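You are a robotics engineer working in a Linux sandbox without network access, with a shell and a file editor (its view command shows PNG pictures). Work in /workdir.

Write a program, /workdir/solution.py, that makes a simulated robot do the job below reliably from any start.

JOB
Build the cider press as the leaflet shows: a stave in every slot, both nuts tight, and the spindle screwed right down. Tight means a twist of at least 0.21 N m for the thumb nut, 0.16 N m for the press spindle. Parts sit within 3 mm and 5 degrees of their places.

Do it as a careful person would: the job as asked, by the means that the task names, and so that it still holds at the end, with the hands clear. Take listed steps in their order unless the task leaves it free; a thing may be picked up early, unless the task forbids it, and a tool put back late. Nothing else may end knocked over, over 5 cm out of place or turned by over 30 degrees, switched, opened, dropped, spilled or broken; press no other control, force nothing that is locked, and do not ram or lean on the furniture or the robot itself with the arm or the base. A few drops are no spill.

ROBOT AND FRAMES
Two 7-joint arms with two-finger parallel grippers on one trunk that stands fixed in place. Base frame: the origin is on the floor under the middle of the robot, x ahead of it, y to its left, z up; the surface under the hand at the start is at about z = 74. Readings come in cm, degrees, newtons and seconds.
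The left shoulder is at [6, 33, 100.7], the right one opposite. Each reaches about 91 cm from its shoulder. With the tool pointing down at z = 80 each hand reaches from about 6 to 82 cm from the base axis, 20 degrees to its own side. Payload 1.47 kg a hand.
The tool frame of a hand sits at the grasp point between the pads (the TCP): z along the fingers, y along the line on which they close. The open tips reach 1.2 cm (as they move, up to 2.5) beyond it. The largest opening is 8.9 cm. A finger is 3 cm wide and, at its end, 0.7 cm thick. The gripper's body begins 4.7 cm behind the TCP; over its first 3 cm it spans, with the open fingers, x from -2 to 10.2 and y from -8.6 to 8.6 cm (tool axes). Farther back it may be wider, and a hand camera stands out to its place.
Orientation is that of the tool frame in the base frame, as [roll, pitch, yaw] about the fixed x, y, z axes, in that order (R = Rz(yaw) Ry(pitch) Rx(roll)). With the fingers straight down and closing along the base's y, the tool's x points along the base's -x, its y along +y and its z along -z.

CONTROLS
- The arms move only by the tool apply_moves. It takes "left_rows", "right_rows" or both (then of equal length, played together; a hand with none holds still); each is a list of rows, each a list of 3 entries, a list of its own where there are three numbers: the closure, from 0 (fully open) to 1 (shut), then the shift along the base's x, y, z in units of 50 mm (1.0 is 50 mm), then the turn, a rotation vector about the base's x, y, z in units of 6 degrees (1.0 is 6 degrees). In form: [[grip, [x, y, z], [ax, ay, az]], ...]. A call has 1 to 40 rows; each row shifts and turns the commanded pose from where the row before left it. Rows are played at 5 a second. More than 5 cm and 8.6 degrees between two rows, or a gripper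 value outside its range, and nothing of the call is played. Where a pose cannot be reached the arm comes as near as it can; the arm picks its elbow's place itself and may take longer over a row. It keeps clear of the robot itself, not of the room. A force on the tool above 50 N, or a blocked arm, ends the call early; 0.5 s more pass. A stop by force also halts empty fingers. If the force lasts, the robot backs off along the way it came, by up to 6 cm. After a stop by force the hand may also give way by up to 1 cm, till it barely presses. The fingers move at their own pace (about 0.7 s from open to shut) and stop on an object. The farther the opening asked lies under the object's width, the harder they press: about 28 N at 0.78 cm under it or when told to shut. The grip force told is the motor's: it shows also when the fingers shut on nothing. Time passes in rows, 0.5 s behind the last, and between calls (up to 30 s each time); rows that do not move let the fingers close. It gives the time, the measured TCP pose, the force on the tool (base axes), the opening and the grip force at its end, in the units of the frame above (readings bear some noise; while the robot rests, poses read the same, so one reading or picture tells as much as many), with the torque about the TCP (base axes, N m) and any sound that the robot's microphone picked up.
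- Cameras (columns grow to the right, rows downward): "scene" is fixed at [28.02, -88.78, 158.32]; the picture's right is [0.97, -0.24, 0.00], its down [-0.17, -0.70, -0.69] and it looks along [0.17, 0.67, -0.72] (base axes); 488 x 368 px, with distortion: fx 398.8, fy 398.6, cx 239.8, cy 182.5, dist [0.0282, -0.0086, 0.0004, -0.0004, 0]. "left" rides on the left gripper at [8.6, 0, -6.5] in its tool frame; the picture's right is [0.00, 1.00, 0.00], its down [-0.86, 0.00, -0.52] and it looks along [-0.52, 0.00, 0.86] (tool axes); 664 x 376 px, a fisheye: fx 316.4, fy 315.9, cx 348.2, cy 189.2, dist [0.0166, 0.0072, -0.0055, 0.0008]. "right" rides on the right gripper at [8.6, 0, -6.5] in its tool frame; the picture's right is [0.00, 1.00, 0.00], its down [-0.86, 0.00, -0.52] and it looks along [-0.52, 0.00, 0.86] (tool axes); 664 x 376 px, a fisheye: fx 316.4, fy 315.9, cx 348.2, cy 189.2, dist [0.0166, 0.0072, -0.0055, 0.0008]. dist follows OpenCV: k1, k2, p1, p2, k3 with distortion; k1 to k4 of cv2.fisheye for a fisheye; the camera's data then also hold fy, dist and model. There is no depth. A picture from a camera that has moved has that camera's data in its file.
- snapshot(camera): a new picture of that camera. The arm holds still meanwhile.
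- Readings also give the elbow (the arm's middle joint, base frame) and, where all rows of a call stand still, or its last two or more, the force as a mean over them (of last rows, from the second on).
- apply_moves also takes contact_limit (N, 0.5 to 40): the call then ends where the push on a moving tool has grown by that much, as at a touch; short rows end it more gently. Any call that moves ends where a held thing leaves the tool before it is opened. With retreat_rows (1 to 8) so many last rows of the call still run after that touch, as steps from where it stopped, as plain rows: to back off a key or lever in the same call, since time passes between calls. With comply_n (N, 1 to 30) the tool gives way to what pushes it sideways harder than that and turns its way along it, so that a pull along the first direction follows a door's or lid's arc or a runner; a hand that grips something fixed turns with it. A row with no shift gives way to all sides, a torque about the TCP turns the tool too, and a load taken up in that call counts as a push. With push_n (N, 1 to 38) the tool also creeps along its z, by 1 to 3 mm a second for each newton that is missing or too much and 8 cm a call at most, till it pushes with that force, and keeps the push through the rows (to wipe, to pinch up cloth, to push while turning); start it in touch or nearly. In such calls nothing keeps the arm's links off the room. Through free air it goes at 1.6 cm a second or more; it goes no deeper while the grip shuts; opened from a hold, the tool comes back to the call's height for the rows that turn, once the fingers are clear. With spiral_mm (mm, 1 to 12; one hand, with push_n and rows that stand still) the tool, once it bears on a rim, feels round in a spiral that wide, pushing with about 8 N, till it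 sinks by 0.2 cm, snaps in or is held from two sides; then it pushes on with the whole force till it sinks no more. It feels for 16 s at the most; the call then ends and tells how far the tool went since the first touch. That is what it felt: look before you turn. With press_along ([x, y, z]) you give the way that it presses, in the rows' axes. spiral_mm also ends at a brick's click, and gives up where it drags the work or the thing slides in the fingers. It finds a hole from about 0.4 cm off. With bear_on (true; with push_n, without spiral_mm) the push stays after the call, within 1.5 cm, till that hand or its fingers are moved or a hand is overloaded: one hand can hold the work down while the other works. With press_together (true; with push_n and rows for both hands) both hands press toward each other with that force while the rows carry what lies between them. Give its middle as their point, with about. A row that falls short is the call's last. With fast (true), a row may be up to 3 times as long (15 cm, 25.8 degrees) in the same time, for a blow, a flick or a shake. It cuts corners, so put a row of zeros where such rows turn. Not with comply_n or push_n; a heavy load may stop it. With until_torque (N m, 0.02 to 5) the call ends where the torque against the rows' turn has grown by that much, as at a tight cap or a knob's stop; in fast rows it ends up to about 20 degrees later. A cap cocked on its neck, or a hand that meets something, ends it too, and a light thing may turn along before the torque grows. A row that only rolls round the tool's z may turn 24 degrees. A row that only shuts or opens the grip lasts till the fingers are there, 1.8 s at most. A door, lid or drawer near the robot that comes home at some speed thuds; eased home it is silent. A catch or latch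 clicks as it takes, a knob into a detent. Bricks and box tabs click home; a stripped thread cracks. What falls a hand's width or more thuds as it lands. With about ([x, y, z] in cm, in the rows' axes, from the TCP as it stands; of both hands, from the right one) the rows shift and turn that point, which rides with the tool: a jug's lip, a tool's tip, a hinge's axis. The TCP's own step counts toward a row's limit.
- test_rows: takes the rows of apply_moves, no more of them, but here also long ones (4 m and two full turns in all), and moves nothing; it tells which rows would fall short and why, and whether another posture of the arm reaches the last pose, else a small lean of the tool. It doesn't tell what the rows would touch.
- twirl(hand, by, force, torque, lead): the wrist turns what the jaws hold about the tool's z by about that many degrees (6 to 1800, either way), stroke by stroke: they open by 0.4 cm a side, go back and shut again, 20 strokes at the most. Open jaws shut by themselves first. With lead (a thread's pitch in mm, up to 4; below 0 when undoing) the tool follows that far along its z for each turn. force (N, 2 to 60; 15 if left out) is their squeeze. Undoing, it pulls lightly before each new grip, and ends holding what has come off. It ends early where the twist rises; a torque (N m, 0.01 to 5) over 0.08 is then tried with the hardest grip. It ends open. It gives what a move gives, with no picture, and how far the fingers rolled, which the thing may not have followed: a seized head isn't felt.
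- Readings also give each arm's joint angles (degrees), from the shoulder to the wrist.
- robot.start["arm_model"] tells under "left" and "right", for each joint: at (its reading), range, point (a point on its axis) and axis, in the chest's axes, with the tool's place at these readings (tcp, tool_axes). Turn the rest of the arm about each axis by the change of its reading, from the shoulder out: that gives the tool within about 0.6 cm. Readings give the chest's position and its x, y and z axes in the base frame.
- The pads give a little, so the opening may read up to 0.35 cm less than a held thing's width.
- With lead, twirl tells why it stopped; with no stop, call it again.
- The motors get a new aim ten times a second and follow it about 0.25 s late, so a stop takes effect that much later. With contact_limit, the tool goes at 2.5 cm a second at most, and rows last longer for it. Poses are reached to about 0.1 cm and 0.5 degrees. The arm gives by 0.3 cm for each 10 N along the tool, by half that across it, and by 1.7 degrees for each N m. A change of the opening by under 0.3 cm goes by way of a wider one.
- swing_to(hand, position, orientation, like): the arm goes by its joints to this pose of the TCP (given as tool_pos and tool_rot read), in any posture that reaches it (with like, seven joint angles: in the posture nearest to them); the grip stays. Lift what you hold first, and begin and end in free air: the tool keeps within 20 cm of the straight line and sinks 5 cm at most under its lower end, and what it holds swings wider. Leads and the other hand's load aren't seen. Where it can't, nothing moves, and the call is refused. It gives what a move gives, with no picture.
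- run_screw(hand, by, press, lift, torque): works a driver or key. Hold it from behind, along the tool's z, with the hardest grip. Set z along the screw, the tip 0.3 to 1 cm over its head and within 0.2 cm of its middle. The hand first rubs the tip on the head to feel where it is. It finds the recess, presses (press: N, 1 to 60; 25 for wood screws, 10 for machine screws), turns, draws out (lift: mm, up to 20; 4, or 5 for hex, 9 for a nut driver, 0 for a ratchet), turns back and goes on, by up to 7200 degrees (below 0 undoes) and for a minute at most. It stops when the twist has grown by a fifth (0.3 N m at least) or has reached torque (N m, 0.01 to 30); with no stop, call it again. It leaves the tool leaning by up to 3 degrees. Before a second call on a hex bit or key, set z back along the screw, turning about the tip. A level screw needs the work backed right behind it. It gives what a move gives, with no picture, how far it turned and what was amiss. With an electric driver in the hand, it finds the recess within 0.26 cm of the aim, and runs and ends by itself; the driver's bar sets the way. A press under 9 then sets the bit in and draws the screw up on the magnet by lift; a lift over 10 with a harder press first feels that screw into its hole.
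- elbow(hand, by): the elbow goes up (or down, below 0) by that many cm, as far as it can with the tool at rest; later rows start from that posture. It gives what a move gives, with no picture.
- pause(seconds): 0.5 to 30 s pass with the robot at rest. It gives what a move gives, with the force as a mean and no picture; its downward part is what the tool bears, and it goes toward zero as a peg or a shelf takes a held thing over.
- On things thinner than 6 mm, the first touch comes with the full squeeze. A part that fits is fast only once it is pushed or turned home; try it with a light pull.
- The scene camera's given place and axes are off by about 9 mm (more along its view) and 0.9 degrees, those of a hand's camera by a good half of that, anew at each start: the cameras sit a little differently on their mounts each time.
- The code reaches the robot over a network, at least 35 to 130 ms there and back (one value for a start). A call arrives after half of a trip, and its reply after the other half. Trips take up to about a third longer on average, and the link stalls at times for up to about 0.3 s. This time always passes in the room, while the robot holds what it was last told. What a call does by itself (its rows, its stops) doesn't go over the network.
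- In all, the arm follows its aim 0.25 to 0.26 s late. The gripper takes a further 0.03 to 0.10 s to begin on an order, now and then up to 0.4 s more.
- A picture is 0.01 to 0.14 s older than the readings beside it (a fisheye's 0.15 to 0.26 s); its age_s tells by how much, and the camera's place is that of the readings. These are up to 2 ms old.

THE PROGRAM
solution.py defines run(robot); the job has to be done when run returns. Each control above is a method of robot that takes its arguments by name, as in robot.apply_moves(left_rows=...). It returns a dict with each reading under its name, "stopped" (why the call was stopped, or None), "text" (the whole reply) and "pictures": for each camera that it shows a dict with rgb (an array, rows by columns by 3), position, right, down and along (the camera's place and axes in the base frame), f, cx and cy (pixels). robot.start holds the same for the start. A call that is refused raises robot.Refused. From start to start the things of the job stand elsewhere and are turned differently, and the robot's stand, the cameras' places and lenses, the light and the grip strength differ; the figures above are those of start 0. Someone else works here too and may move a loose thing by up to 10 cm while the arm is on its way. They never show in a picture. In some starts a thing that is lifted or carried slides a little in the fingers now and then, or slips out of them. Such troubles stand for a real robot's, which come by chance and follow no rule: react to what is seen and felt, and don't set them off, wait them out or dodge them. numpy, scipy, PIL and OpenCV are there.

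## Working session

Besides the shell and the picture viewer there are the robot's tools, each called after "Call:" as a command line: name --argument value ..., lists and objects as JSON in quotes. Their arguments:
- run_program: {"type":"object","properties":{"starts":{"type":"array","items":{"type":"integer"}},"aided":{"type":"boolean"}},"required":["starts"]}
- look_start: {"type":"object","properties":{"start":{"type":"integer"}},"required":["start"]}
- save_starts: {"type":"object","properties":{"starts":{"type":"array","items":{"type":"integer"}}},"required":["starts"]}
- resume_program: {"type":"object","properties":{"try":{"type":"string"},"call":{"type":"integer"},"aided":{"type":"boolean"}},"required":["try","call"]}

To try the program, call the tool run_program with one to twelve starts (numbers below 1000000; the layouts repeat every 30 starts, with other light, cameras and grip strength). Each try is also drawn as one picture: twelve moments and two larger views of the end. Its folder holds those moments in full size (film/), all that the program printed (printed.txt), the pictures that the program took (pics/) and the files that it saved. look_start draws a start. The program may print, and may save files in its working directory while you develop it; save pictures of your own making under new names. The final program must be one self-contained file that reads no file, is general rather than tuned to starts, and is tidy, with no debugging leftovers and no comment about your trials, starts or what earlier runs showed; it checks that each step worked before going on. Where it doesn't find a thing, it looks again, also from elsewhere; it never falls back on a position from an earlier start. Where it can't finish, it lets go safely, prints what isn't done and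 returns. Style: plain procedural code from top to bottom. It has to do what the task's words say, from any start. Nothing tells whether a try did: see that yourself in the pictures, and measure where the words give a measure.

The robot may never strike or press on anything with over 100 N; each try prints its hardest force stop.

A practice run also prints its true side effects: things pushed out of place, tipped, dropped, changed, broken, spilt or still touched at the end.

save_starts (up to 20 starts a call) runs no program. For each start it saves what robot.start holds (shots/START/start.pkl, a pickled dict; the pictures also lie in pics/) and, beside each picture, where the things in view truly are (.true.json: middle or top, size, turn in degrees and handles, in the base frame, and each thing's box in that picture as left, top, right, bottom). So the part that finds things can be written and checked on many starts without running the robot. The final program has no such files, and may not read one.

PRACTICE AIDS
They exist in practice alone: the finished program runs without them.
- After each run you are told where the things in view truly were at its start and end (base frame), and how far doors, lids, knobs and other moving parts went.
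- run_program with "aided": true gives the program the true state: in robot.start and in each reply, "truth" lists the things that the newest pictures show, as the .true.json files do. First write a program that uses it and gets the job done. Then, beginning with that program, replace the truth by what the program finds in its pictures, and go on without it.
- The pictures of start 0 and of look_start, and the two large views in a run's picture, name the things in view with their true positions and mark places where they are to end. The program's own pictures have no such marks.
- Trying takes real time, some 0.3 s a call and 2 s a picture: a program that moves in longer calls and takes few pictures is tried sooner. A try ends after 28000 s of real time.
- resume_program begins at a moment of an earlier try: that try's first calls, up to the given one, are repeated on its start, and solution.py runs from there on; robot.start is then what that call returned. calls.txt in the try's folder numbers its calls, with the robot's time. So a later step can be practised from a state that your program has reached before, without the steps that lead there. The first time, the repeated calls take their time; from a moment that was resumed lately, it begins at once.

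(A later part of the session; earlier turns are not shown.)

```bash
cd /workdir && cat src/50_plan.py src/60_handle.py
```

```text
# ---------------------------------------------------------------- choosing grips

# width: between the pads; band: the heights on the part that they may hold; spots: where, in its plan;
# step: the turn from one equal grip to the next; lead: how far it slides into its place.
PARTS = {
    'plate': dict(width=1.59, band=(3.3, 6.1), spots=[(0, 0)], step=15, lead=0.),
    'spacer': dict(width=4.8, band=(.8, 3.), spots=[(0, 0)], step=15, lead=4.7),
    'thrust block': dict(width=3.75, band=(.8, 2.7), spots=[(0, 0)], step=15, lead=1.7),
    'stave': dict(width=1., band=(7.6, 9.6), spots=[(0, 0)], step=180, lead=1.8),
    'hoop': dict(width=1.81, band=(.6, 2.05), spots=[(0, 6.3), (0, -6.3)], step=30, lead=1.05),
    'beam': dict(width=3.6, band=(.6, 2.2), spots=[(0, 0), (3.5, 0)], step=180, lead=3.6),
    'nut': dict(width=2.9, band=(.35, 1.6), spots=[(0, 0)], step=15, lead=.6),
    'spindle': dict(width=4.86, band=(6., 7.7), spots=[(0, 0)], step=60, lead=3.4),
}
# For a part that has tipped over: the width, the grip's turns about the part's z, y and z again, places on the
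# part's axis, and the band of heights over such a place.
TIPPED_GRIPS = {
    'spacer': [(4.8, (0, 90, 0), (1.4, 1.8), (-1.28, 1.5)), (3.02, (0, 90, 90), (1.51,), (-1.28, 1.5))],
    'thrust block': [(3.75, (0, 90, 0), (1.4, 1.8), (-1.28, 1.5)), (3.2, (0, 90, 90), (1.6,), (-1.1, 1.5)),
                     (3.75, (0, 180, 0), (2.7,), (.5, 2.7))],
    'stave': [(2.36, (90, 90, 0), (8.1, 6.5, 4.8), (-.33, .48)), (1., (0, 90, 0), (8.1, 6.5, 4.8), (-.6, 1.18))],
    'beam': [(2.6, (90, 90, 90), (1.3,), (-1., 1.6)), (3.6, (0, 180, 0), (2.2,), (.3, 2.2))],
    'nut': [(2.9, (0, 90, 0), (1.2, 1.45), (-1.28, 1.5)), (1.6, (0, 90, 90), (.8,), (-1., 1.5))],
    'spindle': [(5.38, (30, 90, 0), (6.4,), (-1.28, 1.5)), (1.15, (30, 90, 0), (3.2, 2.), (-.5, 1.)),
                (4.86, (0, 180, 0), (7.7,), (.2, 1.4))],
}
REVERSIBLE = 'stave', 'spacer', 'nut'
PITCHES = 0, -10, 10, -20, 20, -28, 28, -36, 36, -45, -57
HOVER = 7.
WIDE_GAP = 1.6
NARROW_GAP = .8


def grip_pose(width, band, pitch):
    """The tool's pose over the origin, with the lowest corner of the pads at the foot of the band."""
    (low, high), side, angle = band, 1 if pitch > 0 else -1, np.radians(abs(pitch))
    aside = min(1.5 * np.cos(angle), (high - low) / 3 / max(np.tan(angle), 1e-6))
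    return shift(-side * aside, 0, low) @ pointing_down(0, pitch) @ shift(-1.5 * side, 0, -fingertip(width))


def top_grips(kind):
    """Grips from above on an upright part: the width, the tool's pose in the part's frame, and a cost."""
    width, band = PARTS[kind]['width'], PARTS[kind]['band']
    return [(width, shift(*spot) @ grip_pose(width, band, pitch), abs(spot[0]) + .3 * bool(pitch) - .01 * pitch)
            for spot in PARTS[kind]['spots'] for pitch in PITCHES]


@functools.lru_cache(None)
def all_grips(kind):
    """Those too for a part that has tipped over, less any in which the hand would meet the part."""
    grips = [(width, turn(z=yaw) @ shift(z=place) @ turn(y=side) @ turn(z=spin) @ grip_pose(width, band, pitch),
              .3 * rank) for width, (yaw, tip, spin), places, band in TIPPED_GRIPS.get(kind, [])
             for rank, place in enumerate(places) for side in {tip, 360 - tip} for pitch in PITCHES]
    part = [dict(model=SHAPES[kind], pose=np.eye(4))]
    return top_grips(kind) + [grip for grip in grips
                              if not occupied(apply(grip[1], np.concatenate(hand_points(grip[0] + .3))), part).any()]


def alike(kind, pose, flips=False):
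    """The poses that are the same as this one for such a part."""
    poses = [pose @ turn(z=yaw) for yaw in range(0, 360, PARTS[kind]['step'])]
    return poses + [pose @ upside_down(SHAPES[kind]) for pose in poses if flips and kind in REVERSIBLE]


def surroundings(ignored):
    """Maps to check a hand against: each with whether it is for the fingers, and the cost of reaching into it."""
    return [(height_map(margin, ignored if fingers else []), fingers, cost) for margin, fingers, cost in (
        (.05, True, np.inf), (.5, False, np.inf), (.5, True, 1.), (1.1, False, 1.5), (2., False, .5))]


def pose_cost(hand, tool, widths, maps, lift):
    """How awkward a pose is that the tool comes down to from lift above; infinite if it cannot be taken."""
    lean = np.degrees(np.arccos(np.clip(-tool[2, 2], -1, 1)))
    if lean > 65 or abs(tool[2, 1]) > .35:
        return np.inf
    reach = min(spare_reach(hand, tool), spare_reach(hand, shift(z=lift) @ tool))
    roll = abs(wrist_roll(hand, tool) - 180)
    if reach < -.3 or roll > 160 - max(lean - 25, 0) or lift_needed(maps[-1][0], tool, forearm_points(hand, tool)) > 0:
        return np.inf
    cost = max(3 - reach, 0) ** 2 / 3 + (roll / 170) ** 4 + (lean / 31) ** 2 + 20 * tool[2, 1] ** 2
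    for heights, fingers, penalty in maps:
        if cost < np.inf and lift_needed(heights, tool, hand_points(*widths)[not fingers]) > 0:
            cost += penalty
    return cost


def best_pose(hand, poses, grip, gap, maps, lift):
    """Which of a part's poses suits the hand best with this grip, after its cost."""
    width, tool, _ = grip
    costs = [pose_cost(hand, pose @ tool, (width, width + gap), maps, lift) for pose in poses]
    return min(costs), poses[np.argmin(costs)]


def plan(parts, grips, goals, lead, gap=WIDE_GAP, skew=0):
    """The best choice of part, hand and grip to bring one of the parts to one of the goals; None if there is none.

    With a skew the fingers come down askew, and turn the part as they shut.
    """
    kind, starts = parts[0]['kind'], []
    for part in parts:
        maps, poses = surroundings([part]), alike(kind, part['pose'] @ turn(z=skew), flips=True)
        for hand, (number, grip) in itertools.product(HANDS, enumerate(grips)):
            cost, start = best_pose(hand, poses, grip, gap, maps, HOVER)
            cost += grip[2] + .4 * (hand not in state['out']) + .02 * np.linalg.norm((start - goals[0])[:3, 3])
            cost += 3 * sum(np.abs(start @ grip[1] - failed)[:3, :3].max() < .1 for failed in part.get('failed', []))
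            starts.append((cost, hand, number, part, start))
    staves = [thing for thing in state['things'] if thing['kind'] == 'stave' and kind == 'hoop']
    maps, ends, least, best = surroundings(parts + staves), {}, np.inf, None
    for cost, hand, number, part, start in sorted(starts, key=lambda start: start[0]):
        if cost < least:
            if (hand, number) not in ends:
                ends[hand, number] = best_pose(hand, goals, grips[number], NARROW_GAP, maps,
                                               11. if kind == 'stave' else lead + 2)
            if cost + ends[hand, number][0] < least:
                least = cost + ends[hand, number][0]
                best = dict(part=part, hand=hand, width=grips[number][0], tool=grips[number][1], gap=gap, lead=lead,
                            turned=inv(part['pose']) @ start, goal=ends[hand, number][1])
                best['cost'] = least  # DEV
    return best


def with_room(part, poses, margin):
    """Those of the poses in which the part would be margin away from everything else."""
    heights, points = height_map(margin, [part]), np.concatenate(part['model']['clouds'])
    return [pose for pose in poses if lift_needed(heights, pose, points) < .5]


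def free_places(part):
    """For each hand, the three roomiest places of the table in its reach, near the part and the press."""
    room = cv2.distanceTransform((height_map(0., [part]) <= TABLE).astype(np.uint8), cv2.DIST_L2, 5) / 10
    between = (part['pose'] + state['base']['pose'])[:3, 3] / 2
    places = sorted(plane(np.arange(20, 90, 2), np.arange(-50, 51, 2), TABLE).reshape(-1, 3),
                    key=lambda place: .1 * np.linalg.norm(place - between) - min(room[map_cells(place)], 11))
    chosen = []
    for (hand, count), place in itertools.product(zip(HANDS, (3, 6)), places):
        if (len(chosen) < count and on_table(place, 5.) and 35 < np.hypot(*(place - shoulder(hand))[:2]) < 68
                and all(np.linalg.norm(place - other) > 8 for other in chosen)):
            chosen.append(place)
    return chosen


def handy(part, poses):
    """Those of the poses from which a hand could well take the part and turn it upright."""
    kind, maps = part['kind'], surroundings([part])
    grips = [grip for grip in all_grips(kind) if apply(grip[1], hand_points(grip[0])[1])[:, 2].min() > .6]
    return [pose for pose in poses if any(
        best_pose(hand, alike(kind, pose, flips=True), grip, WIDE_GAP, maps, HOVER)[0] < 5
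        for hand in HANDS for grip in grips if grip[1][2, 2] < -.5)]


def free_poses(part):
    """Lists of poses for the part at free places: upright, half-way up if it is overturned, and tilted as it is."""
    kind, model, tilts = part['kind'], part['model'], [part['pose']]
    if part['pose'][2, 2] < .2 and kind not in REVERSIBLE:
        tilts.insert(0, turn(y=90))
    places = [shift(*place) @ turn(z=yaw) for place in free_places(part) for yaw in range(0, 360, 20)]
    if kind != 'spindle':
        yield with_room(part, places, 2.)
    for tilt in tilts:
        tilt = shift(*-apply(tilt, model['middle'])[:2], -apply(tilt, model['edges'][:, 0])[:, 2].min()) @ tilt
        poses = with_room(part, [place @ tilt for place in places[::2]], 3.)
        yield [pose for place in handy(part, poses) or poses for pose in alike(kind, place, flips=True)]


def plan_stopover(part):
    """A way to set a part that lies awkwardly down at a free place, from where it can be taken as usual."""
    kind = part['kind']
    tries = [(WIDE_GAP, 0), (NARROW_GAP, 0)]
    for skew in 25, -25, 40, -40:
        if kind == 'stave':
            tries.append((2., skew))
        swept = [part['pose'] @ turn(z=yaw) for yaw in np.linspace(0, skew, 8)]
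        if kind == 'beam' and len(with_room(part, swept, 1.)) == len(swept):
            tries.append((FULL_OPEN - PARTS[kind]['width'], skew))
    for goals in filter(None, free_poses(part)):
        for gap, skew in tries:
            choice = plan([part], all_grips(kind), goals, 0., gap, skew)
            if choice:
                return choice
    return None


def choose(parts, goal):
    """The next carry towards the goal. Parts that have gone astray come first, as they may lie in the way."""
    kind = parts[0]['kind']
    grips = all_grips(kind) if kind == 'spindle' else top_grips(kind)
    for group in filter(None, ([part for part in parts if part['status'] == 'astray'], parts)):
        direct = group, grips, alike(kind, goal), PARTS[kind]['lead']
        choice = plan(*direct) or plan(*direct, NARROW_GAP) or next(filter(None, map(plan_stopover, group)), None)
        if choice:
            return choice
    raise Trouble('no hand can bring the %s to its place' % kind)


# ---------------------------------------------------------------- keeping track of parts

def sight(part, views, half=3.):
    """Finds a standing part again near where it was, a stave by its rack; gives how far it has moved, or None."""
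    thing = part.get('rack', part)
    staves = [other for other in state['things'] if other.get('rack') is thing]
    model = rack_shape([stave['at'] for stave in staves]) if staves else part['model']
    before = thing['pose']
    pose = find(model, views, before[:2, 3], (half, half), own=[thing, *staves], expected=before)
    if pose is None:
        return None
    period, yaw = thing['model']['period'], rotvec(inv(before) @ pose)[2]
    thing['pose'] = pose @ turn(z=-period * round(yaw / period) if period else -yaw)
    for stave in staves:
        stave['pose'] = thing['pose'] @ shift(*stave['at'], 1.)
    corners = model['edges'][:, 0]
    moved = np.linalg.norm(apply(thing['pose'], corners) - apply(before, corners), axis=1).max()
    dev_note('sight', thing['kind'], round(moved, 2), dev_six(thing['pose']))  # DEV
    return moved


def locate(part, views, centre, half):
    """Finds a part in the pictures, however it lies; True if it is there."""
    if 'rack' in part:
        sight(part, views, half)
    model = part['model']
    known = [thing for thing in state['things'] if thing is not part and thing['kind'] not in ('arm base', 'leaflet')]
    poses = hunt(model, views, known, centre, half)
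    poses += [pose @ upside_down(model) for pose in poses] + [part['pose'], part['origin']]
    poses = [fit(model, pose, views, [.5, .5, .5, 5, 5, 5], reaches=(3, 2.5, 1.5, 1.5))[0] for pose in poses]
    pose = max(poses, key=lambda pose: (edge_hits(model, pose, views, known) - .45).sum() * (30 + pose[2, 2]))
    dev_note('   evidence', [(round((edge_hits(model, f, views, known) - .45).sum()), round(f[2, 2], 1)) for f in poses])  # DEV
    dev_note('locate', part['kind'], round(support(model, pose, views, known), 2), apply(pose, model['middle']), 'tilt', round(np.degrees(np.arccos(np.clip(pose[2, 2], -1, 1))), 1))  # DEV
    dev_truth(part, pose)  # DEV
    if support(model, pose, views, known) < .52:
        return False
    part['pose'] = pose
    part.pop('rack', None)
    return True


def look_round(part, place):
    """Looks for a part from all round a place, and then from round the part if that lies farther off."""
    for _ in range(2):
        hand = min(HANDS, key=lambda hand: np.linalg.norm(place - shoulder(hand)) - 10 * (hand in state['out']))
        views = views_round(hand, np.minimum(place, [np.inf, np.inf, TABLE + 7]), 26)
        if len(views) < 2 or not locate(part, views, place, 20.):
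            return False
        place, before = middle_of(part), place
        if np.hypot(*(place - before)[:2]) < 10:
            break
    return True


def search(part):
    """Looks for a missing part where it was last, then where it came from, then on the whole table."""
    for hand in state['out']:
        rise(hand, 5.)
    found = look_round(part, middle_of(part)) or look_round(part, part['origin'][:3, 3])
    for turn_number in range(2):
        found = found or (locate(part, overview(turn_number), state['base']['pose'][:3, 3], 60.)
                          and look_round(part, middle_of(part)))
    if not found:
        raise Trouble('the %s is nowhere to be seen' % part['kind'])
    part['status'] = 'astray'


def fit_height(hand, model, pose, offsets, yaws=(0,)):
    """Measures in a new picture where along the vertical a part is; gives its pose and how well that is borne out."""
    views = [look(hand)]
    pose = best_of(model, [shift(z=z) @ pose @ turn(z=yaw) for z in offsets for yaw in yaws], views)
    freedom = [.03, .03, .2, 0, 0, 5 * (len(yaws) > 1)]
    return fit(model, pose, views, freedom, axes=shift(*pose[:3, 3]), reaches=(2.5, 1.5, 1.5))


def sits(part, goal):
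    """Whether the part was seen upright at the goal, or screwed in below it."""
    error = middle_of(part) - apply(goal, part['model']['middle'])
    return np.hypot(*error[:2]) < .25 and -2 < error[2] < .4 and part['pose'][2, 2] > np.cos(np.radians(5))


# ---------------------------------------------------------------- handling parts

TOUCH = 4.


def grasp(choice):
    """Comes down on the chosen part and grips it. A standing part is checked in a picture on the way and below."""
    hand, part, width = choice['hand'], choice['part'], choice['width']
    standing = part['status'] == 'standing'
    part.update(status='missing', origin=part['pose'])
    use(hand)
    set_fingers(hand, width + choice['gap'])
    travel(hand, shift(z=HOVER) @ part['pose'] @ choice['turned'] @ choice['tool'])
    moved = sight(part, [look(hand)]) if standing else 0
    if moved is not None and moved < .5:
        tool = part['pose'] @ choice['turned'] @ choice['tool']
        if (move(hand, [shift(z=1.) @ tool], step=.5, contact_limit=TOUCH)
                or move(hand, [tool], step=.3, rest=3, contact_limit=TOUCH)):
            raise Mishap('the fingers touched something on their way down to the %s' % part['kind'])
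        moved = sight(part, [look(hand)]) if standing else 0
    if moved is None or moved >= .5:
        part['status'] = 'missing' if moved is None else 'standing'
        raise Mishap('the %s is not where it was' % part['kind'])
    part['grip'] = inv(tool_pose(hand)) @ part['pose'] @ choice['turned']
    dev_note('grip error', dev_six(choice['tool'] @ part['grip']))  # DEV
    part['grip'][1, 3] = inv(choice['tool'])[1, 3]
    set_fingers(hand, 0)
    dev_note('gripped', opening(hand), state['now'][hand + '_gripper_force'], state['now'][hand + '_force'])  # DEV
    if not -.4 < opening(hand) - width < .3:
        set_fingers(hand, width + choice['gap'])
        raise Mishap('the fingers did not close on the %s as expected' % part['kind'])
    part.pop('rack', None)
    state['held'][hand] = part


def ease_down(hand, target, point):
    """Comes down to the target in guarded steps, till point (tool frame) lies true or something is touched."""
    height = (tool_pose(hand) - target)[2, 3]
    for left in [height] * bool(height > 1.5) + [left for left in (1., .4) if left < height] + [0] * 3:
        aim = shift(z=left) @ target
        stopped = move(hand, [aim], step=.5 if left > .5 else .2, contact_limit=TOUCH)
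        error = apply(tool_pose(hand), point) - apply(aim, point)
        if stopped or (left == 0 and np.hypot(*error[:2]) < .06):
            break
    dev_note('   ease', round(left, 1), error, rotvec(tool_pose(hand) @ inv(aim)))  # DEV


def depth_left(part, goal):
    return (part['pose'] - goal)[2, 3]


def slide_in(hand, part, goal, lead):
    """Lowers the held part onto its seat, feeling for the way in where it catches; True once it is there."""
    enough = min(.6 * lead, 1.1) or 1.2
    for _ in range(4):
        rise(hand, -depth_left(part, goal) - .5, step=.13, contact_limit=TOUCH)
        caught = depth_left(part, goal)
        dev_note('slide', round(caught, 2), state['now'][hand + '_force'], state['now'][hand + '_torque'])  # DEV
        if caught < enough:
            return True
        if part['kind'] == 'stave':
            rise(hand, -caught, step=.1, contact_limit=2 * TOUCH)
        elif lead:
            feel('apply_moves', hand, push_n=8, spiral_mm=3, press_along=[0, 0, -1])
        dev_note('pushed', round(depth_left(part, goal), 2), state['now'][hand + '_force'], state['now']['stopped'])  # DEV
        if depth_left(part, goal) > caught - .25:
            break
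    move(hand, [], rest=3)
    pose, borne = fit_height(hand, part['model'], part['pose'], np.arange(-1.5, .1, .07))
    dev_note('slid', round((pose - part['pose'])[2, 3], 2), round(borne, 2))  # DEV
    return borne > .5 and (pose - goal)[2, 3] < .25


def let_go(hand):
    del state['held'][hand]
    set_fingers(hand, opening(hand) + NARROW_GAP)
    rise(hand, 3., rest=3)


def put(hand, goal, lead):
    """Brings the held part over the goal, lines it up, slides it in, lets go and checks it in a picture."""
    part = state['held'][hand]
    travel(hand, shift(z=lead + 1.5) @ goal @ inv(part['grip']))
    for aside in 0, .15, -.15, .3, -.3:
        ease_down(hand, shift(z=lead + .4) @ goal @ shift(aside) @ inv(part['grip']), part['grip'][:3, 3])
        if slide_in(hand, part, goal, lead):
            break
        rise(hand, lead + 1. - depth_left(part, goal), step=.5, rest=3)
    else:
        raise Mishap('the %s does not go into its place' % part['kind'])
    let_go(hand)
    model = IN_PRESS[part['kind']]
    pose, borne = fit(model, goal, [look(hand)], flat_freedom(model, .3, 2), reaches=(3, 2, 1.5))
    dev_note('check', part['kind'], round(borne, 2), dev_six(inv(goal) @ pose))  # DEV
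    part['pose'] = pose
    if borne > .5 and sits(part, goal):
        part['status'] = 'standing'


def set_down(hand):
    """Puts what the hand holds on a free place of the table."""
    call('pause', seconds=1.)
    use(hand)
    part = state['held'][hand]
    grip, maps = (opening(hand), inv(part['grip']), 0), surroundings([part])
    for goals in filter(None, free_poses(part)):
        cost, goal = best_pose(hand, goals, grip, NARROW_GAP, maps, 3.)
        if cost < np.inf:
            return put(hand, goal, 0.)
    raise Trouble('there is no free place for the %s' % part['kind'])


def carry(choice):
    """Takes the chosen part to the chosen goal; a grip that fails is remembered."""
    part = choice['part']
    dev_note('PLAN', part['kind'], choice['hand'], round(choice['cost'], 1), choice['width'], choice['gap'], 'lead', choice['lead'], 'leans', [round(np.degrees(np.arccos(np.clip(-(p @ choice['tool'])[2, 2], -1, 1)))) for p in (part['pose'] @ choice['turned'], choice['goal'])], dev_six(choice['goal']))  # DEV
    part.setdefault('failed', []).append(part['pose'] @ choice['turned'] @ choice['tool'])
    grasp(choice)
    put(choice['hand'], choice['goal'], choice['lead'])
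    part['failed'].pop()


# ---------------------------------------------------------------- screwing

def screw(part, tight, pitch, torque):
    """Turns a nut or the spindle down, a turn at a time, till it bears the torque at the height tight."""
    kind, model = part['kind'], IN_PRESS[part['kind']]
    grip, maps = top_grips(kind)[0], surroundings([part])
    starts = {hand: best_pose(hand, alike(kind, part['pose']), grip, WIDE_GAP, maps, 3.) for hand in HANDS}
    hand = min(HANDS, key=lambda hand: starts[hand][0] + .4 * (hand not in state['out']))
    use(hand)
    set_fingers(hand, grip[0] + WIDE_GAP)
    travel(hand, shift(z=3.) @ starts[hand][1] @ grip[1])
    part.update(status='missing', origin=part['pose'], pose=shift(*part['pose'][:3, 3]))
    stopped = None
    for _ in range(16):
        pose, borne = fit_height(hand, model, part['pose'], np.arange(-.6, .5, .07), range(0, model['period'] or 1, 6))
        dev_note('screw', kind, round(borne, 2), round(pose[2, 3] - tight, 2), dev_six(pose))  # DEV
        if borne < .35:
            raise Mishap('the %s is not seen on its thread' % kind)
        part['pose'] = pose
        if stopped and 'torque' in stopped and abs(pose[2, 3] - tight) < .2:
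            rise(hand, 3.)
            return
        # A stop short of the end is a thread that jams: it is eased by half a turn.
        by = -180 if stopped and pose[2, 3] > tight + .2 else 360
        tool = best_pose(hand, alike(kind, pose), grip, WIDE_GAP, maps, 0.)[1] @ grip[1]
        move(hand, [tool], step=.5, contact_limit=TOUCH)
        move(hand, [tool], rest=1)
        stopped = feel('twirl', hand, by=by, lead=np.sign(by) * pitch * 10, torque=torque)['stopped']
        dev_note('twirl', by, stopped, dev_six(inv(tool) @ tool_pose(hand)), state['now'][hand + '_joint angles'][6])  # DEV
        set_fingers(hand, grip[0] + WIDE_GAP)
    raise Trouble('the %s does not come tight' % kind)
```

```bash
cd /workdir && cat src/90_run.py src/05_dev.txt dev/build.py; ls runs; ls dev
```

```text
# ---------------------------------------------------------------- the job

def install(kind, goal, thread=None):
    """Brings a part of this kind to the goal, and screws it down if it has a thread. Mishaps are put right."""
    loose = [thing for thing in state['things'] if thing['kind'] == kind and thing['status'] != 'installed']
    for _ in range(24):
        missing = [part for part in loose if part['status'] == 'missing']
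        placed = [part for part in loose if sits(part, goal)]
        try:
            if state['held']:
                set_down(*state['held'])
            elif missing:
                search(missing[0])
            elif not placed:
                carry(choose(loose, goal))
            else:
                if thread:
                    screw(placed[0], *thread)
                placed[0]['status'] = 'installed'
                return placed[0]
        except Mishap as mishap:
            print('Trying again, as %s.' % mishap)
            dev_note('MISHAP', mishap)  # DEV
    raise Trouble('the %s is not in its place after many tries' % kind)


def build(undone):
    """The leaflet's steps in their order; each is struck off the list once it is done."""
    base = state['base']['pose']
    plate = install('plate', base @ shift(z=DECK))
    undone.remove('plate')
    install('spacer', plate['pose'] @ shift(z=1.43))
    undone.remove('spacer')
    install('thrust block', plate['pose'] @ shift(z=4.45))
    undone.remove('thrust block')
    slots = [base @ turn(z=30 * k) @ shift(6, 0, 3) @ turn(z=90) for k in range(12)]
    for slot in sorted(slots, key=lambda slot: -slot[0, 3]):
        install('stave', slot)
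    undone.remove('staves')
    install('hoop', base @ shift(z=11.55))
    undone.remove('hoop')
    install('beam', base @ shift(z=15) @ turn(z=90))
    undone.remove('beam')
    for side in 1, -1:
        install('nut', base @ shift(0, side * POST, 18), (TABLE + 17.2, .125, .3))
    undone.remove('nuts')
    install('spindle', base @ shift(z=14.25), (TABLE + 12.72, .4, .24))
    undone.remove('spindle')


def clear_away():
    """Lets go of whatever is still held, on the table if that can be reached, and takes the hands aside."""
    for hand in list(state['held']):
        with contextlib.suppress(Trouble):
            set_down(hand)
        if state['held'].pop(hand, None):
            rise(hand, TABLE - tool_pose(hand)[2, 3], step=.5, contact_limit=TOUCH)
            set_fingers(hand, opening(hand) + NARROW_GAP)
    for hand in list(state['out']):
        with contextlib.suppress(Trouble):
            park(hand)


def run(robot):
    state.clear()
    state.update(robot=robot, now=dict(robot.start), things=[], base=None, held={}, aim={}, out=set(HANDS),
                 closure=dict.fromkeys(HANDS, 0.), mount=dict.fromkeys(HANDS, CAMERA_MOUNT),
                 table=(np.zeros(2), np.zeros(2)), random=np.random.default_rng(0))
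    for hand in HANDS:
        add_thing('arm base', shift(*shoulder(hand)[:2], TABLE))
    undone = ['plate', 'spacer', 'thrust block', 'staves', 'hoop', 'beam', 'nuts', 'spindle']
    try:
        survey()
        pickle.dump(dev_world(), open('world.pkl', 'wb'))  # DEV
        build(undone)
        print('The press is built.')
        dev_side_view()  # DEV
    except Trouble as trouble:
        print('Stopping, as %s. Not done: %s.' % (trouble, ', '.join(undone)))
        dev_note('TROUBLE', trouble)  # DEV
    clear_away()

import pickle, os
np.set_printoptions(precision=2, suppress=True, linewidth=250, legacy='1.25')
_views = []
def dev_note(*words):
    with open('log.txt', 'a') as f:
        print('[%d %.0fs]' % (state.get('calls', 0), state['now'].get('time_s', 0)), *words, file=f)
def dev_six(pose):
    return np.r_[pose[:3, 3], rotvec(pose)]
def dev_world():
    def plain(t):
        return {k: ([i for i, o in enumerate(state['things']) if o is v][0]) if k == 'rack' else v for k, v in t.items() if k != 'model'}
    return dict(things=[plain(t) for t in state['things']], mount=dict(state['mount']), tone=state.get('table tone'),
                held={h: [i for i, o in enumerate(state['things']) if o is p][0] for h, p in state['held'].items()},
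                closure=dict(state['closure']), out=set(state['out']), table=state['table'])
def dev_keep(view):
    _views.append(1)
    pickle.dump(dict(view, mount=dict(state['mount']), world=dev_world(), truth=state['now'].get('truth')), open('v%03d.pkl' % len(_views), 'wb'))
    dev_note('picture', len(_views))
def dev_truth(part, expected):
    T = [t for t in state['now'].get('truth') or [] if part['kind'].split()[0] in t['name']]
    if T:
        m = apply(expected, [0, 0, {'thrust block': 1.6}.get(part['kind'], part['model']['edges'][:, 0, 2].max() / 2)])
        t = min(T, key=lambda t: np.linalg.norm(np.array(t['centre']) - m))
        dev_note('   truth', part['kind'], t['centre'], 'off', (np.array(t['centre']) - m), 'tilt', t.get('tilt'))
def dev_side_view():
    hand = list(state['out'])[0]
    set_fingers(hand, 0)
    centre = apply(state['base']['pose'], [0, 0, 12.5])
    heights, points = height_map(2.), np.concatenate(hand_points(0))
    for distance, pitch in itertools.product((18, 21, 24), (38, 30)):
        tool = pointing_down(0, pitch)
        tool = shift(*(centre - apply(tool @ CAMERA_MOUNT, [0, -.25 * distance, distance]))) @ tool
        dev_note('side', distance, pitch, spare_reach(hand, tool), lift_needed(heights, tool, points), wrist_roll(hand, tool))
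        if spare_reach(hand, tool) > 1 and lift_needed(heights, tool, points) < 0 and 15 < wrist_roll(hand, tool) < 345:
            with contextlib.suppress(Mishap):
                travel(hand, tool)
                look(hand)
            break
import glob,sys,re
final=len(sys.argv)>1 and sys.argv[1]=='final'
parts=[open(f).read() for f in sorted(glob.glob('/workdir/src/*.py'))]
if not final: parts.insert(1,open('/workdir/src/05_dev.txt').read())
s=''.join(parts)
if final: s=''.join(l for l in s.splitlines(True) if '# DEV' not in l)
else: s=s.replace("    state['now'].update(reply)\n","    state['now'].update(reply)\n    state['calls'] = state.get('calls', 0) + 1\n")
open('/workdir/solution.py','w').write(s); compile(s,'s','exec'); print(len(s.splitlines()),'lines')
002_start1
004_start0
005_start0
006_start0
007_start0
008_start0
009_start0
010_start0
011_start0
012_start0
013_start0
014_start0
015_start0
016_start20
017_start0
017_start29
018_start10
018_start11
018_start19
018_start2
018_start20
018_start22
018_start28
018_start8
019_start0
020_start0
021_start0
021_start1
021_start2
022_start1
023_start1
024_start101
025_start123
025_start124
025_start125
025_start127
025_start128
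025_start130
025_start137
025_start140
025_start142
025_start148
026_start140
027_start11
027_start22
027_start8
base0.py
base1.py
base2.py
build.py
cal0.pkl
cal0.py
cal1.py
cal2.pkl
cal2.py
drop1.py
drop2.py
fit0.py
fit1.py
fit2.py
harness.py
hunt_test.py
lib.py
meas0.py
mock.py
mont.py
orth30.py
post1.py
post2.py
sheet.py
show.py
slide_test.py
src_021
sub.py
survey0.py
t1.py
t2.py
t3.py
vis0.py
with.py
```

```bash
cd /workdir && cat src/30_vision.py src/35_hunt.py src/40_survey.py
```

```text
# ---------------------------------------------------------------- seeing

def look(hand):
    """A picture from a hand at rest, with what is needed to measure in it."""
    picture = call('snapshot', camera=hand)['pictures'][hand]
    view = dict(picture, hand=hand, tool=tool_pose(hand), width=opening(hand))
    dev_keep(view)  # DEV
    return dict(view, tone=16 * np.sqrt(picture['rgb'].astype(np.float32) + 4))


def camera_pose(view):
    return view['tool'] @ state['mount'][view['hand']]


def project(view, points, camera=None):
    """Where points of the base frame appear in a fisheye picture."""
    camera = camera_pose(view) if camera is None else camera
    local = (points - camera[:3, 3]) @ camera[:3, :3]
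    off_axis = np.maximum(np.hypot(local[..., 0], local[..., 1]), 1e-9)
    angle = np.minimum(np.arctan2(off_axis, local[..., 2]), 1.4)
    scale = angle * np.polyval([*view['dist'][::-1], 1], angle ** 2) / off_axis
    return local[..., :2] * scale[..., None] * [view['f'], view['fy']] + [view['cx'], view['cy']]


def sample(image, pixels):
    pixels = pixels.astype(np.float32)
    return cv2.remap(image, pixels[..., 0], pixels[..., 1], cv2.INTER_LINEAR)


def clear_pixels(view):
    """1 where the picture shows the room, 0 at its border and behind the fingers."""
    if 'clear' not in view:
        rows, columns = np.indices(view['rgb'].shape[:2])
        clear = np.pad(np.ones_like(rows[3:-3, 3:-3], np.uint8), 3)
        clear[np.hypot(columns - view['cx'], rows - view['cy']) > 1.02 * view['f']] = 0
        for solid in finger_solids(view['width']) + knuckle_solids(view['width']):
            corners = project(view, apply(view['tool'], cloud(solid, 2.)))
            cv2.fillConvexPoly(clear, cv2.convexHull(np.round(corners).astype(np.int32)), 0)
        view['clear'] = cv2.erode(clear, np.ones((5, 5), np.uint8)).astype(np.float32)
    return view['clear']


def visible_edges(model, eye):
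    """Points and directions of the edges and outlines that are seen from eye, all in the thing's frame."""
    points, directions, first, second = model['edges'].transpose(1, 0, 2)
    sight = eye - points
    sight /= np.linalg.norm(sight, axis=1)[:, None]
    facing = np.maximum((sight * first).sum(1), (sight * second).sum(1)) > .12
    points, directions = list(points[facing]), list(directions[facing])
    for solid in model['solids']:
        if 'radius' in solid and not solid['lobes']:
            away = (eye - solid['pose'][:3, 3])[:2]
            if np.hypot(*away) > 1.3 * solid['radius']:
                for side in -1, 1:
                    angle = np.arctan2(away[1], away[0]) + side * np.arccos(solid['radius'] / np.hypot(*away))
                    foot = solid['pose'][:3, 3] + solid['radius'] * np.array([np.cos(angle), np.sin(angle), 0])
                    heights = np.arange(solid['low'] + .4, solid['high'] - .3, 1.5 * model['spacing'])
                    points += [foot + UP * z for z in heights]
                    directions += [UP] * len(heights)
    points, directions = np.reshape(points, (-1, 3)), np.reshape(directions, (-1, 3))
    sight = eye - points
    sight /= np.linalg.norm(sight, axis=1)[:, None]
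    rays = points[:, None] + sight[:, None] * np.arange(.3, 12, .4)[:, None]
    hidden = occupied(rays, [dict(model=model, pose=np.eye(4))]).any(1)
    return points[~hidden], directions[~hidden]


def match_edges(view, model, pose, reach):
    """Looks for the picture's edge within reach pixels of each edge point of the model."""
    points, directions = visible_edges(model, (inv(pose) @ camera_pose(view))[:3, 3])
    pixels = project(view, apply(pose, points))
    along = project(view, apply(pose, points + .01 * directions)) - pixels
    along /= np.maximum(np.linalg.norm(along, axis=1), 1e-9)[:, None]
    shown = sample(clear_pixels(view), np.r_[pixels, [[0, 0]]][None])[0, :-1] > .99
    points, pixels, along = points[shown], pixels[shown], along[shown]
    normals = along[:, ::-1] * [1, -1]
    if not len(points):
        return points, pixels, normals, np.zeros(0), np.zeros(0, bool)
    steps = np.arange(-reach - 2, reach + 2.01, .25)
    lines = pixels[:, None] + normals[:, None] * steps[:, None]
    profiles = sum(sample(view['tone'], lines + along[:, None] * side) for side in (-1, 0, 1)) / 3
    slope = 4 * np.linalg.norm(ndimage.gaussian_filter1d(profiles, 2.8, axis=1, order=1, mode='nearest'), axis=2)
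    peaks = slope * (slope >= ndimage.maximum_filter1d(slope, 3, axis=1))
    best = (peaks * np.exp(-.5 * (steps / reach) ** 2))[:, 8:-8].argmax(1) + 8
    row = np.arange(len(points))
    before, top, after = slope[row, best - 1], slope[row, best], slope[row, best + 1]
    offsets = steps[best] + .25 * np.clip((before - after) / (2 * (before - 2 * top + after) - 1e-9), -1, 1)
    return points, pixels + normals * offsets[:, None], normals, offsets, peaks[row, best] > 5


def pixel_rates(view, points, normals, axes):
    """How fast points move along their normals in the picture as they shift along and turn about axes."""
    moved = project(view, points + .01 * axes[:3, :3].T[:, None]) - project(view, points)
    rates = 100 * (moved * normals).sum(2).T
    return np.c_[rates, np.radians(np.cross(apply(inv(axes), points), rates))]


def adjust(things, views, freedoms, reaches=(6, 4, 2.5, 1.5, 1.5), axes=None, mounts=False, guesses=None):
    """Moves the things, and with mounts the cameras on their hands, till their edges meet the pictures'.

    A freedom says how far a thing may be off: three shifts and three turns, in its own frame or in axes.
    guesses gives, view by view, where the first thing seems to be.
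    """
    scale = np.concatenate([*freedoms, np.tile([.5, .5, .5, .5, .5, .5], 2) * mounts])
    slots = {hand: 6 * (len(things) + k) for k, hand in enumerate(HANDS)}
    total = np.zeros(len(scale))
    for reach in reaches:
        rows, gaps = [], []
        for k, thing in enumerate(things):
            for number, view in enumerate(views):
                start = guesses[number] if guesses and reach == reaches[0] else thing['pose']
                points, pixels, normals, _, seen = match_edges(view, thing['model'], start, reach)
                points, pixels, normals = apply(thing['pose'], points[seen]), pixels[seen], normals[seen]
                row = np.zeros((len(points), len(scale)))
                row[:, 6 * k:6 * k + 6] = pixel_rates(view, points, normals, thing['pose'] if axes is None else axes)
                if mounts:
                    row[:, slots[view['hand']]:][:, :6] = -pixel_rates(view, points, normals, camera_pose(view))
                rows.append(row * scale)
                gaps.append(((pixels - project(view, points)) * normals).sum(1))
        rows, gaps, step = np.concatenate(rows), np.concatenate(gaps), np.zeros(len(scale))
        for width in np.geomspace(2 * reach, max(.4, reach / 5), 8):
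            weighted = rows.T / (1 + ((gaps - rows @ step) / width) ** 2)
            step = np.linalg.solve(weighted @ rows + np.eye(len(scale)), weighted @ gaps - total)
        total += step
        for k, thing in enumerate(things):
            frame = thing['pose'] if axes is None else axes
            thing['pose'] = frame @ nudge((step * scale)[6 * k:]) @ inv(frame) @ thing['pose']
        for hand, slot in slots.items():
            state['mount'][hand] = state['mount'][hand] @ nudge((step * scale)[slot:])


def fit(model, pose, views, freedom, **options):
    """Refines one pose; gives it and how well the pictures bear it out."""
    thing = dict(model=model, pose=pose)
    adjust([thing], views, [freedom], **options)
    return thing['pose'], support(model, thing['pose'], views)


def best_of(model, poses, views):
    return max(poses, key=lambda pose: support(model, pose, views))


def edge_hits(model, pose, views, known=()):
    """For each edge point of the model that no known thing hides, whether it lies on an edge in the picture."""
    hits = []
    for view in views:
        eye = camera_pose(view)[:3, 3]
        near = max(.9, .06 * view['f'] / np.linalg.norm(eye - pose[:3, 3]))
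        points, _, _, offsets, seen = match_edges(view, model, pose, 2 * near)
        rays = eye + (apply(pose, points) - eye)[:, None] * np.linspace(.5, .985, 25)[:, None]
        hits += list((seen & (np.abs(offsets) < near))[~occupied(rays, known).any(1)])
    return np.array(hits)


def support(model, pose, views, known=()):
    hits = edge_hits(model, pose, views, known)
    return hits.sum() / max(len(hits), .2 * len(model['edges']))


def plane(xs, ys, z):
    return np.stack([*np.meshgrid(xs, ys, indexing='ij'), np.full((len(xs), len(ys)), z)], -1).astype(np.float32)


def table_tone(views):
    """The colour of the table top in these pictures: that of the greener half of it."""
    points = plane(np.arange(44., 76.), np.arange(-45., 45.), TABLE)
    tones = np.concatenate([sample(view['tone'], project(view, points))[sample(clear_pixels(view),
                            project(view, points)) > .99] for view in views])
    green = tones[:, 1] / tones[:, 0]
    return np.median(tones[green > np.median(green)], 0)


def has_tint(tones, hand, tint):
    """Which pixels have the named colour, judged against the table's in the same camera."""
    red, green, blue = np.moveaxis(2 * np.log(np.maximum(tones, 1) / state['table tone'][hand]), -1, 0)
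    looks = np.stack([red - green, green - blue, green], -1)
    return ((looks > TINTS[tint][0]) & (looks < TINTS[tint][1])).all(-1)


def from_above(views, xs, ys, z, tint):
    """The level z as the pictures show it: its edges, with their angles doubled, and where it has the tint."""
    points = plane(xs, ys, z)
    edges = colour = count = 0
    for view in views:
        pixels = project(view, points)
        cell = (xs[1] - xs[0]) * view['f'] / max(camera_pose(view)[2, 3] - z, 5.)
        plan = sample(cv2.GaussianBlur(view['tone'], (0, 0), max(.4 * cell, .5)), pixels)
        clear = cv2.erode(sample(clear_pixels(view), pixels), np.ones((3, 3))) > .99
        doubled = ((cv2.Sobel(plan, -1, 0, 1) + 1j * cv2.Sobel(plan, -1, 1, 0)) ** 2).sum(2) / 64
        edges = edges + clear * doubled / (np.abs(doubled) + 10 ** 2)
        colour = colour + clear * has_tint(plan, view['hand'], tint)
        count = count + clear
    count = np.maximum(count, min(len(views), 2))
    return (edges / count).astype(np.complex64), (colour / count).astype(np.float32)


def candidates(model, views, centre, half):
    """The five likeliest poses of a thing that stands on the table within half of centre, each with a score."""
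    points, directions = visible_edges(model, 500 * UP)
    level = np.flatnonzero(np.abs(directions[:, 2]) < .3)
    level = level[np.linspace(0, len(level) - 1, min(len(level), 110)).astype(int)]
    normals = np.exp(-2j * np.radians(heading(directions[level].T) + 90))
    points = np.r_[points[level], model['faces']] + TABLE * UP
    radius = np.hypot(points[:, 0], points[:, 1]).max()
    step = np.clip(radius / 28, .2, .6)
    margin = int(radius / step) + 2
    xs, ys = [c + step * np.arange(-int(h / step) - margin, int(h / step) + margin + 1) for c, h in zip(centre, half)]
    heights = np.round(points[:, 2] / (2 * step)) * 2 * step
    fields = {z: from_above(views, xs, ys, points[heights == z, 2].mean(), model['tint']) for z in set(heights)}
    period = max(model['period'], 1)
    yaws = np.arange(-period / 2, period / 2, np.degrees(1.6 * step / radius))
    scores = []
    for yaw in yaws:
        cells = np.round(apply(turn(z=yaw), points)[:, :2] / step).astype(int) + margin
        windows = [np.s_[i:i + len(xs) - 2 * margin, j:j + len(ys) - 2 * margin] for i, j in cells]
        turned = (normals * np.exp(-2j * np.radians(yaw))).astype(np.complex64)
        edges = sum((fields[z][0][window] * normal).real for z, window, normal in zip(heights, windows, turned))
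        colour = sum(fields[z][1][window] for z, window in list(zip(heights, windows))[len(level):])
        scores.append(edges / len(level) * (.1 + colour / len(model['faces'])))
    best, turned = np.max(scores, 0), np.argmax(scores, 0)
    peaks = np.argwhere(best == ndimage.maximum_filter(best, int(2.5 / step)))
    peaks = sorted(peaks.tolist(), key=lambda cell: -best[tuple(cell)])[:5]
    return [(best[i, j], shift(xs[i + margin], ys[j + margin], TABLE) @ turn(z=yaws[turned[i, j]])) for i, j in peaks]


# ---------------------------------------------------------------- seeing a part that lies anyhow

def fresh_clues(view, tint, known):
    """A picture's edges (angles doubled) and its pixels of the tint, less what known things or the floor explain."""
    tone = cv2.GaussianBlur(view['tone'], (0, 0), .7)
    lines, cover = np.ones_like(clear_pixels(view)), np.full_like(clear_pixels(view), .5)
    table = cv2.erode(has_tint(tone, view['hand'], 'table') * clear_pixels(view), np.ones((7, 7)))
    if table.any():
        cv2.fillConvexPoly(cover, cv2.convexHull(cv2.findNonZero(table)), 1)
    for thing in known:
        points, directions = visible_edges(thing['model'], (inv(thing['pose']) @ camera_pose(view))[:3, 3])
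        ends = points[:, None] + directions[:, None] * thing['model']['spacing'] * [[-.7], [.7]]
        cv2.polylines(lines, np.round(project(view, apply(thing['pose'], ends))).astype(np.int32), False, 0, 3)
        for points in thing['model']['clouds'] if thing['model']['tint'] == tint else []:
            outline = cv2.convexHull(np.round(project(view, apply(thing['pose'], points))).astype(np.int32))
            cv2.fillConvexPoly(cover, outline, .6)
    doubled = ((cv2.Sobel(tone, -1, 1, 0) + 1j * cv2.Sobel(tone, -1, 0, 1)) ** 2).sum(2) / 64
    edges = lines * doubled / (np.abs(doubled) + 10 ** 2)
    colour = cover * has_tint(tone, view['hand'], tint)
    return (np.dstack([edges.real, edges.imag, colour]) * clear_pixels(view)[..., None]).astype(np.float32)


def likeness(poses, edges, body, views, clues):
    """Scores many poses at once by the clues along these edges and at these points inside the part."""
    turns, places, count = poses[:, :3, :3], poses[:, None, :3, 3], len(edges)
    points = np.r_[edges[:, 0], edges[:, 0] + .05 * edges[:, 1], body] @ turns.transpose(0, 2, 1) + places
    sharp = shown = colour = 0
    for view, clue in zip(views, clues):
        eyes = ((camera_pose(view)[:3, 3] - places) @ turns)[:, 0]
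        facing = np.maximum(*[eyes @ edges[:, face].T - (edges[:, 0] * edges[:, face]).sum(1) for face in (2, 3)]) > 2
        pixels = project(view, points)
        found = sample(clue, pixels)
        along = (pixels[:, count:2 * count] - pixels[:, :count]) @ [1, 1j]
        across = -along ** 2 / (np.abs(along) ** 2 + 1e-9)
        sharp += (facing * (found[:, :count, 0] * across.real + found[:, :count, 1] * across.imag)).sum(1)
        shown += facing.sum(1)
        colour += found[:, 2 * count:, 2].mean(1) / len(views)
    return (.03 + sharp / np.maximum(shown, 1)) * colour ** 2


def many_poses(turns, places):
    poses = np.tile(np.eye(4), (len(turns), 1, 1))
    poses[:, :3, :3], poses[:, :3, 3] = turns.as_matrix(), places
    return poses


def scatter(body, views, clues, known, centre, half):
    """Many poses that put the body on free places where the pictures have its tint; half of them lie square."""
    random, count = state['random'], 30000
    spots = random.uniform([*(centre[:2] - half), TABLE], [*(centre[:2] + half), TABLE + 23], (600, 1000, 3))
    votes = sum(sample(clue[..., 2], project(view, spots)) for view, clue in zip(views, clues)).ravel()
    best = np.argsort(-votes)[:count]
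    spots = spots.reshape(-1, 3)[best]
    weights = ~occupied(spots, known) * votes[best].astype(float) ** 6 + 1e-9
    angles = random.uniform(-180, 180, (count, 3))
    angles[::2, :2] = 90 * np.round(angles[::2, :2] / 90)
    turns = Rotation.from_euler('zyz', angles, degrees=True)
    places = random.choice(spots, count, p=weights / weights.sum())
    return many_poses(turns, places - turns.apply(random.choice(body, count)))


def hunt(model, views, known, centre, half):
    """The likeliest poses of a part that lies anyhow within half of centre: the best of many are bred on."""
    random = state['random']
    clues = [fresh_clues(view, model['tint'], known) for view in views]
    body = random.uniform(model['edges'][:, 0].min(0), model['edges'][:, 0].max(0), (1000, 3))
    body = body[occupied(body, [dict(model=model, pose=np.eye(4))])][:16] - model['middle']
    edges = random.permutation(model['edges'])[:48]
    edges[:, 0] -= model['middle']
    lever = np.sqrt(edges[:, 0].var(0).sum() - edges[:, 0].var(0))
    poses, kin = scatter(body, views, clues, known, centre, half), 1
    for keep, blur in (600, 5), (300, 4), (150, 3), (100, 2.5), (60, 2), (40, 1.5), (30, 1.5), (20, 1), (12, 1), (5, 1):
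        poses[:, 2, 3] = np.maximum(poses[:, 2, 3], TABLE - (poses[:, 2, :3] @ edges[:, 0].T).min(1))
        blurred = [cv2.GaussianBlur(clue, (0, 0), blur) for clue in clues]
        scores = np.concatenate([likeness(some, edges, body, views, blurred) for some in np.array_split(poses, 15)])
        best = np.arange(0, len(poses), kin) + scores.reshape(-1, kin).argmax(1)
        best = best[np.argsort(-scores[best])[:keep]]
        winners, kin = poses[best], 24
        noise = (random.normal(size=(keep, kin, 6)) * np.linspace(0, blur / 9, kin)[:, None]).reshape(-1, 6)
        poses = np.repeat(winners, kin, 0) @ many_poses(Rotation.from_rotvec(noise[:, 3:] / lever), noise[:, :3])
    dev_note('hunt scores', scores[best])  # DEV
    return [pose @ shift(*-model['middle']) for pose in winners[scores[best] > .07]
            if occupied(apply(pose, body), known).mean() < .5]


# ---------------------------------------------------------------- finding things

INVENTORY = ['leaflet', 'rack', 'rack', 'beam', 'hoop', 'plate', 'spindle', 'spacer', 'thrust block', 'nut', 'nut']


def add_thing(kind, pose, **more):
    thing = dict(kind=kind, model=SHAPES[kind], pose=pose, status='standing', **more)
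    state['things'].append(thing)
    return thing


def flat_freedom(model, shifted=1., turned=3.):
    return [shifted, shifted, 0, 0, 0, turned if model['period'] else 0]


def find(model, views, centre=(58, -5), half=(42, 68), own=(), expected=None):
    """The pose of a thing in the pictures, at a place that no other known thing takes; None if there is none."""
    taken = [thing for thing in state['things'] if not any(thing is other for other in own)]
    likely = [pose for score, pose in candidates(model, views, centre, half) if score > .2]
    best, found = .5, None
    for pose in likely if expected is None else [expected, *likely]:
        if occupied(apply(pose, model['faces'] - .7 * UP), taken).mean() > .25:
            continue
        pose, borne = fit(model, pose, views, flat_freedom(model), axes=shift(*pose[:3, 3]), reaches=(6, 4, 2.5, 1.5))
        dev_note('  candidate', round(borne, 2), dev_six(pose))  # DEV
        if borne > best + .02:
            best, found = borne, pose
    return found


def overview(turn_number=0):
    """Pictures of the whole table from both hands; each further turn takes them from other places."""
    views = []
    for hand in sorted(HANDS, key=lambda hand: hand not in state['out']):
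        use(hand)
        set_fingers(hand, 0)
        for x, y in (44, 40), (67, 38), (65, 10), (44, 10):
            x, y = x - 5 * (turn_number % 2), y + 7 * min(turn_number, 1) * (-1) ** turn_number
            travel(hand, shift(x, y * HANDS[hand], 112) @ pointing_down(180 - 10 * HANDS[hand], -28))
            views.append(look(hand))
    return views


def find_base(views):
    """Finds the base by its slots, and sets the cameras' mounts roughly right on it."""
    deck = dict(model=SHAPES['deck'], pose=candidates(SHAPES['deck'], views, (58, 0), (32, 35))[0][1])
    guesses = [find(deck['model'], [view], deck['pose'][:2, 3], (2.5, 2.5)) for view in views]
    showing = [view for view, guess in zip(views, guesses) if guess is not None]
    if {view['hand'] for view in showing} != set(HANDS):
        return None
    guesses = [guess @ turn(z=30 * round(rotvec(inv(guess) @ deck['pose'])[2] / 30))
               for guess in guesses if guess is not None]
    adjust([deck], showing, [flat_freedom(deck['model'])], (2.5, 4, 3, 2, 1.5), mounts=True, guesses=guesses)
    poses = [deck['pose'] @ turn(z=yaw) for yaw in range(-90, 90, 30)]
    return add_thing('base', best_of(SHAPES['base'], poses, views))


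def find_leaflet(views):
    """The leaflet's foot shows where it stands; sliding the model along that finds its ends."""
    model = SHAPES['leaflet']
    score, foot = candidates(model, views, (80, 0), (25, 25))[0]
    foot = fit(model, foot, views, flat_freedom(model))[0]
    return best_of(model, [foot @ shift(y=y) for y in np.arange(-12, 12, .3)], views) if score > .4 else None


def views_round(hand, centre, nearest):
    """Pictures of a point from all round, from nearest cm away or as little more as there is room."""
    use(hand)
    set_fingers(hand, 0)
    heights, points = height_map(2.), np.concatenate(hand_points(0))
    rolls = 50, 115, 180, 245, 310
    views = []
    for roll in rolls[::-1] if wrist_roll(hand, tool_pose(hand)) > 180 else rolls:
        yaw = heading(centre - shoulder(hand)) + HANDS[hand] * roll
        for distance, pitch in itertools.product(nearest + np.arange(0, 13, 4), (0, -15, 15, -30)):
            tool = pointing_down(yaw, pitch)
            tool = shift(*(centre - apply(tool @ CAMERA_MOUNT, [0, -.15 * distance, distance]))) @ tool
            if spare_reach(hand, tool) > 1 and lift_needed(heights, tool, points) < 0:
                with contextlib.suppress(Mishap):
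                    travel(hand, tool)
                    views.append(look(hand))
                break
    return views


def survey():
    """Finds everything on the table and calibrates both hand cameras on it."""
    missing = list(INVENTORY)
    for turn_number in range(3):
        views = overview(turn_number)
        state['table tone'] = {hand: table_tone([view for view in views if view['hand'] == hand]) for hand in HANDS}
        state['base'] = state['base'] or find_base(views)
        if state['base']:
            for kind in list(missing):
                dev_note('find', kind)  # DEV
                pose = find_leaflet(views) if kind == 'leaflet' else find(SHAPES[kind], views)
                if pose is not None:
                    add_thing(kind, pose)
                    missing.remove(kind)
            if not missing:
                break
    else:
        raise Trouble('not found: ' + (', '.join(missing) if state['base'] else 'the base'))
    holder = find(SHAPES['holder'], views)
    if holder is not None:
        add_thing('holder', holder)
    for hand in sorted(HANDS, key=lambda hand: hand not in state['out']):
        views += views_round(hand, apply(state['base']['pose'], [0, 0, DECK]), 19)
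    marks = [thing for thing in state['things'] if thing['kind'] not in ('arm base', 'leaflet')]
    adjust(marks, views, [flat_freedom(thing['model']) for thing in marks], (6, 4, 3, 2, 1.5, 1.5), mounts=True)
    dev_note('mounts', [np.r_[(inv(CAMERA_MOUNT) @ m)[:3, 3], rotvec(inv(CAMERA_MOUNT) @ m)] for m in state['mount'].values()])  # DEV
    dev_note('things', [(t['kind'], np.r_[t['pose'][:2, 3], rotvec(t['pose'])[2]], round(support(t['model'], t['pose'], views), 2)) for t in state['things'][2:]])  # DEV
    if support(SHAPES['base'], state['base']['pose'], views) < .6:
        raise Trouble('the pictures of the base do not agree')
    places = np.concatenate([apply(thing['pose'], thing['model']['edges'][:, 0])[:, :2] for thing in marks])
    state['table'] = places.min(0), places.max(0)
    for rack in [thing for thing in marks if thing['kind'] == 'rack']:
        rack['model'] = rack_shape([])
        for at in RACK_PLACES:
            add_thing('stave', rack['pose'] @ shift(*at, 1.), rack=rack, at=at)
```

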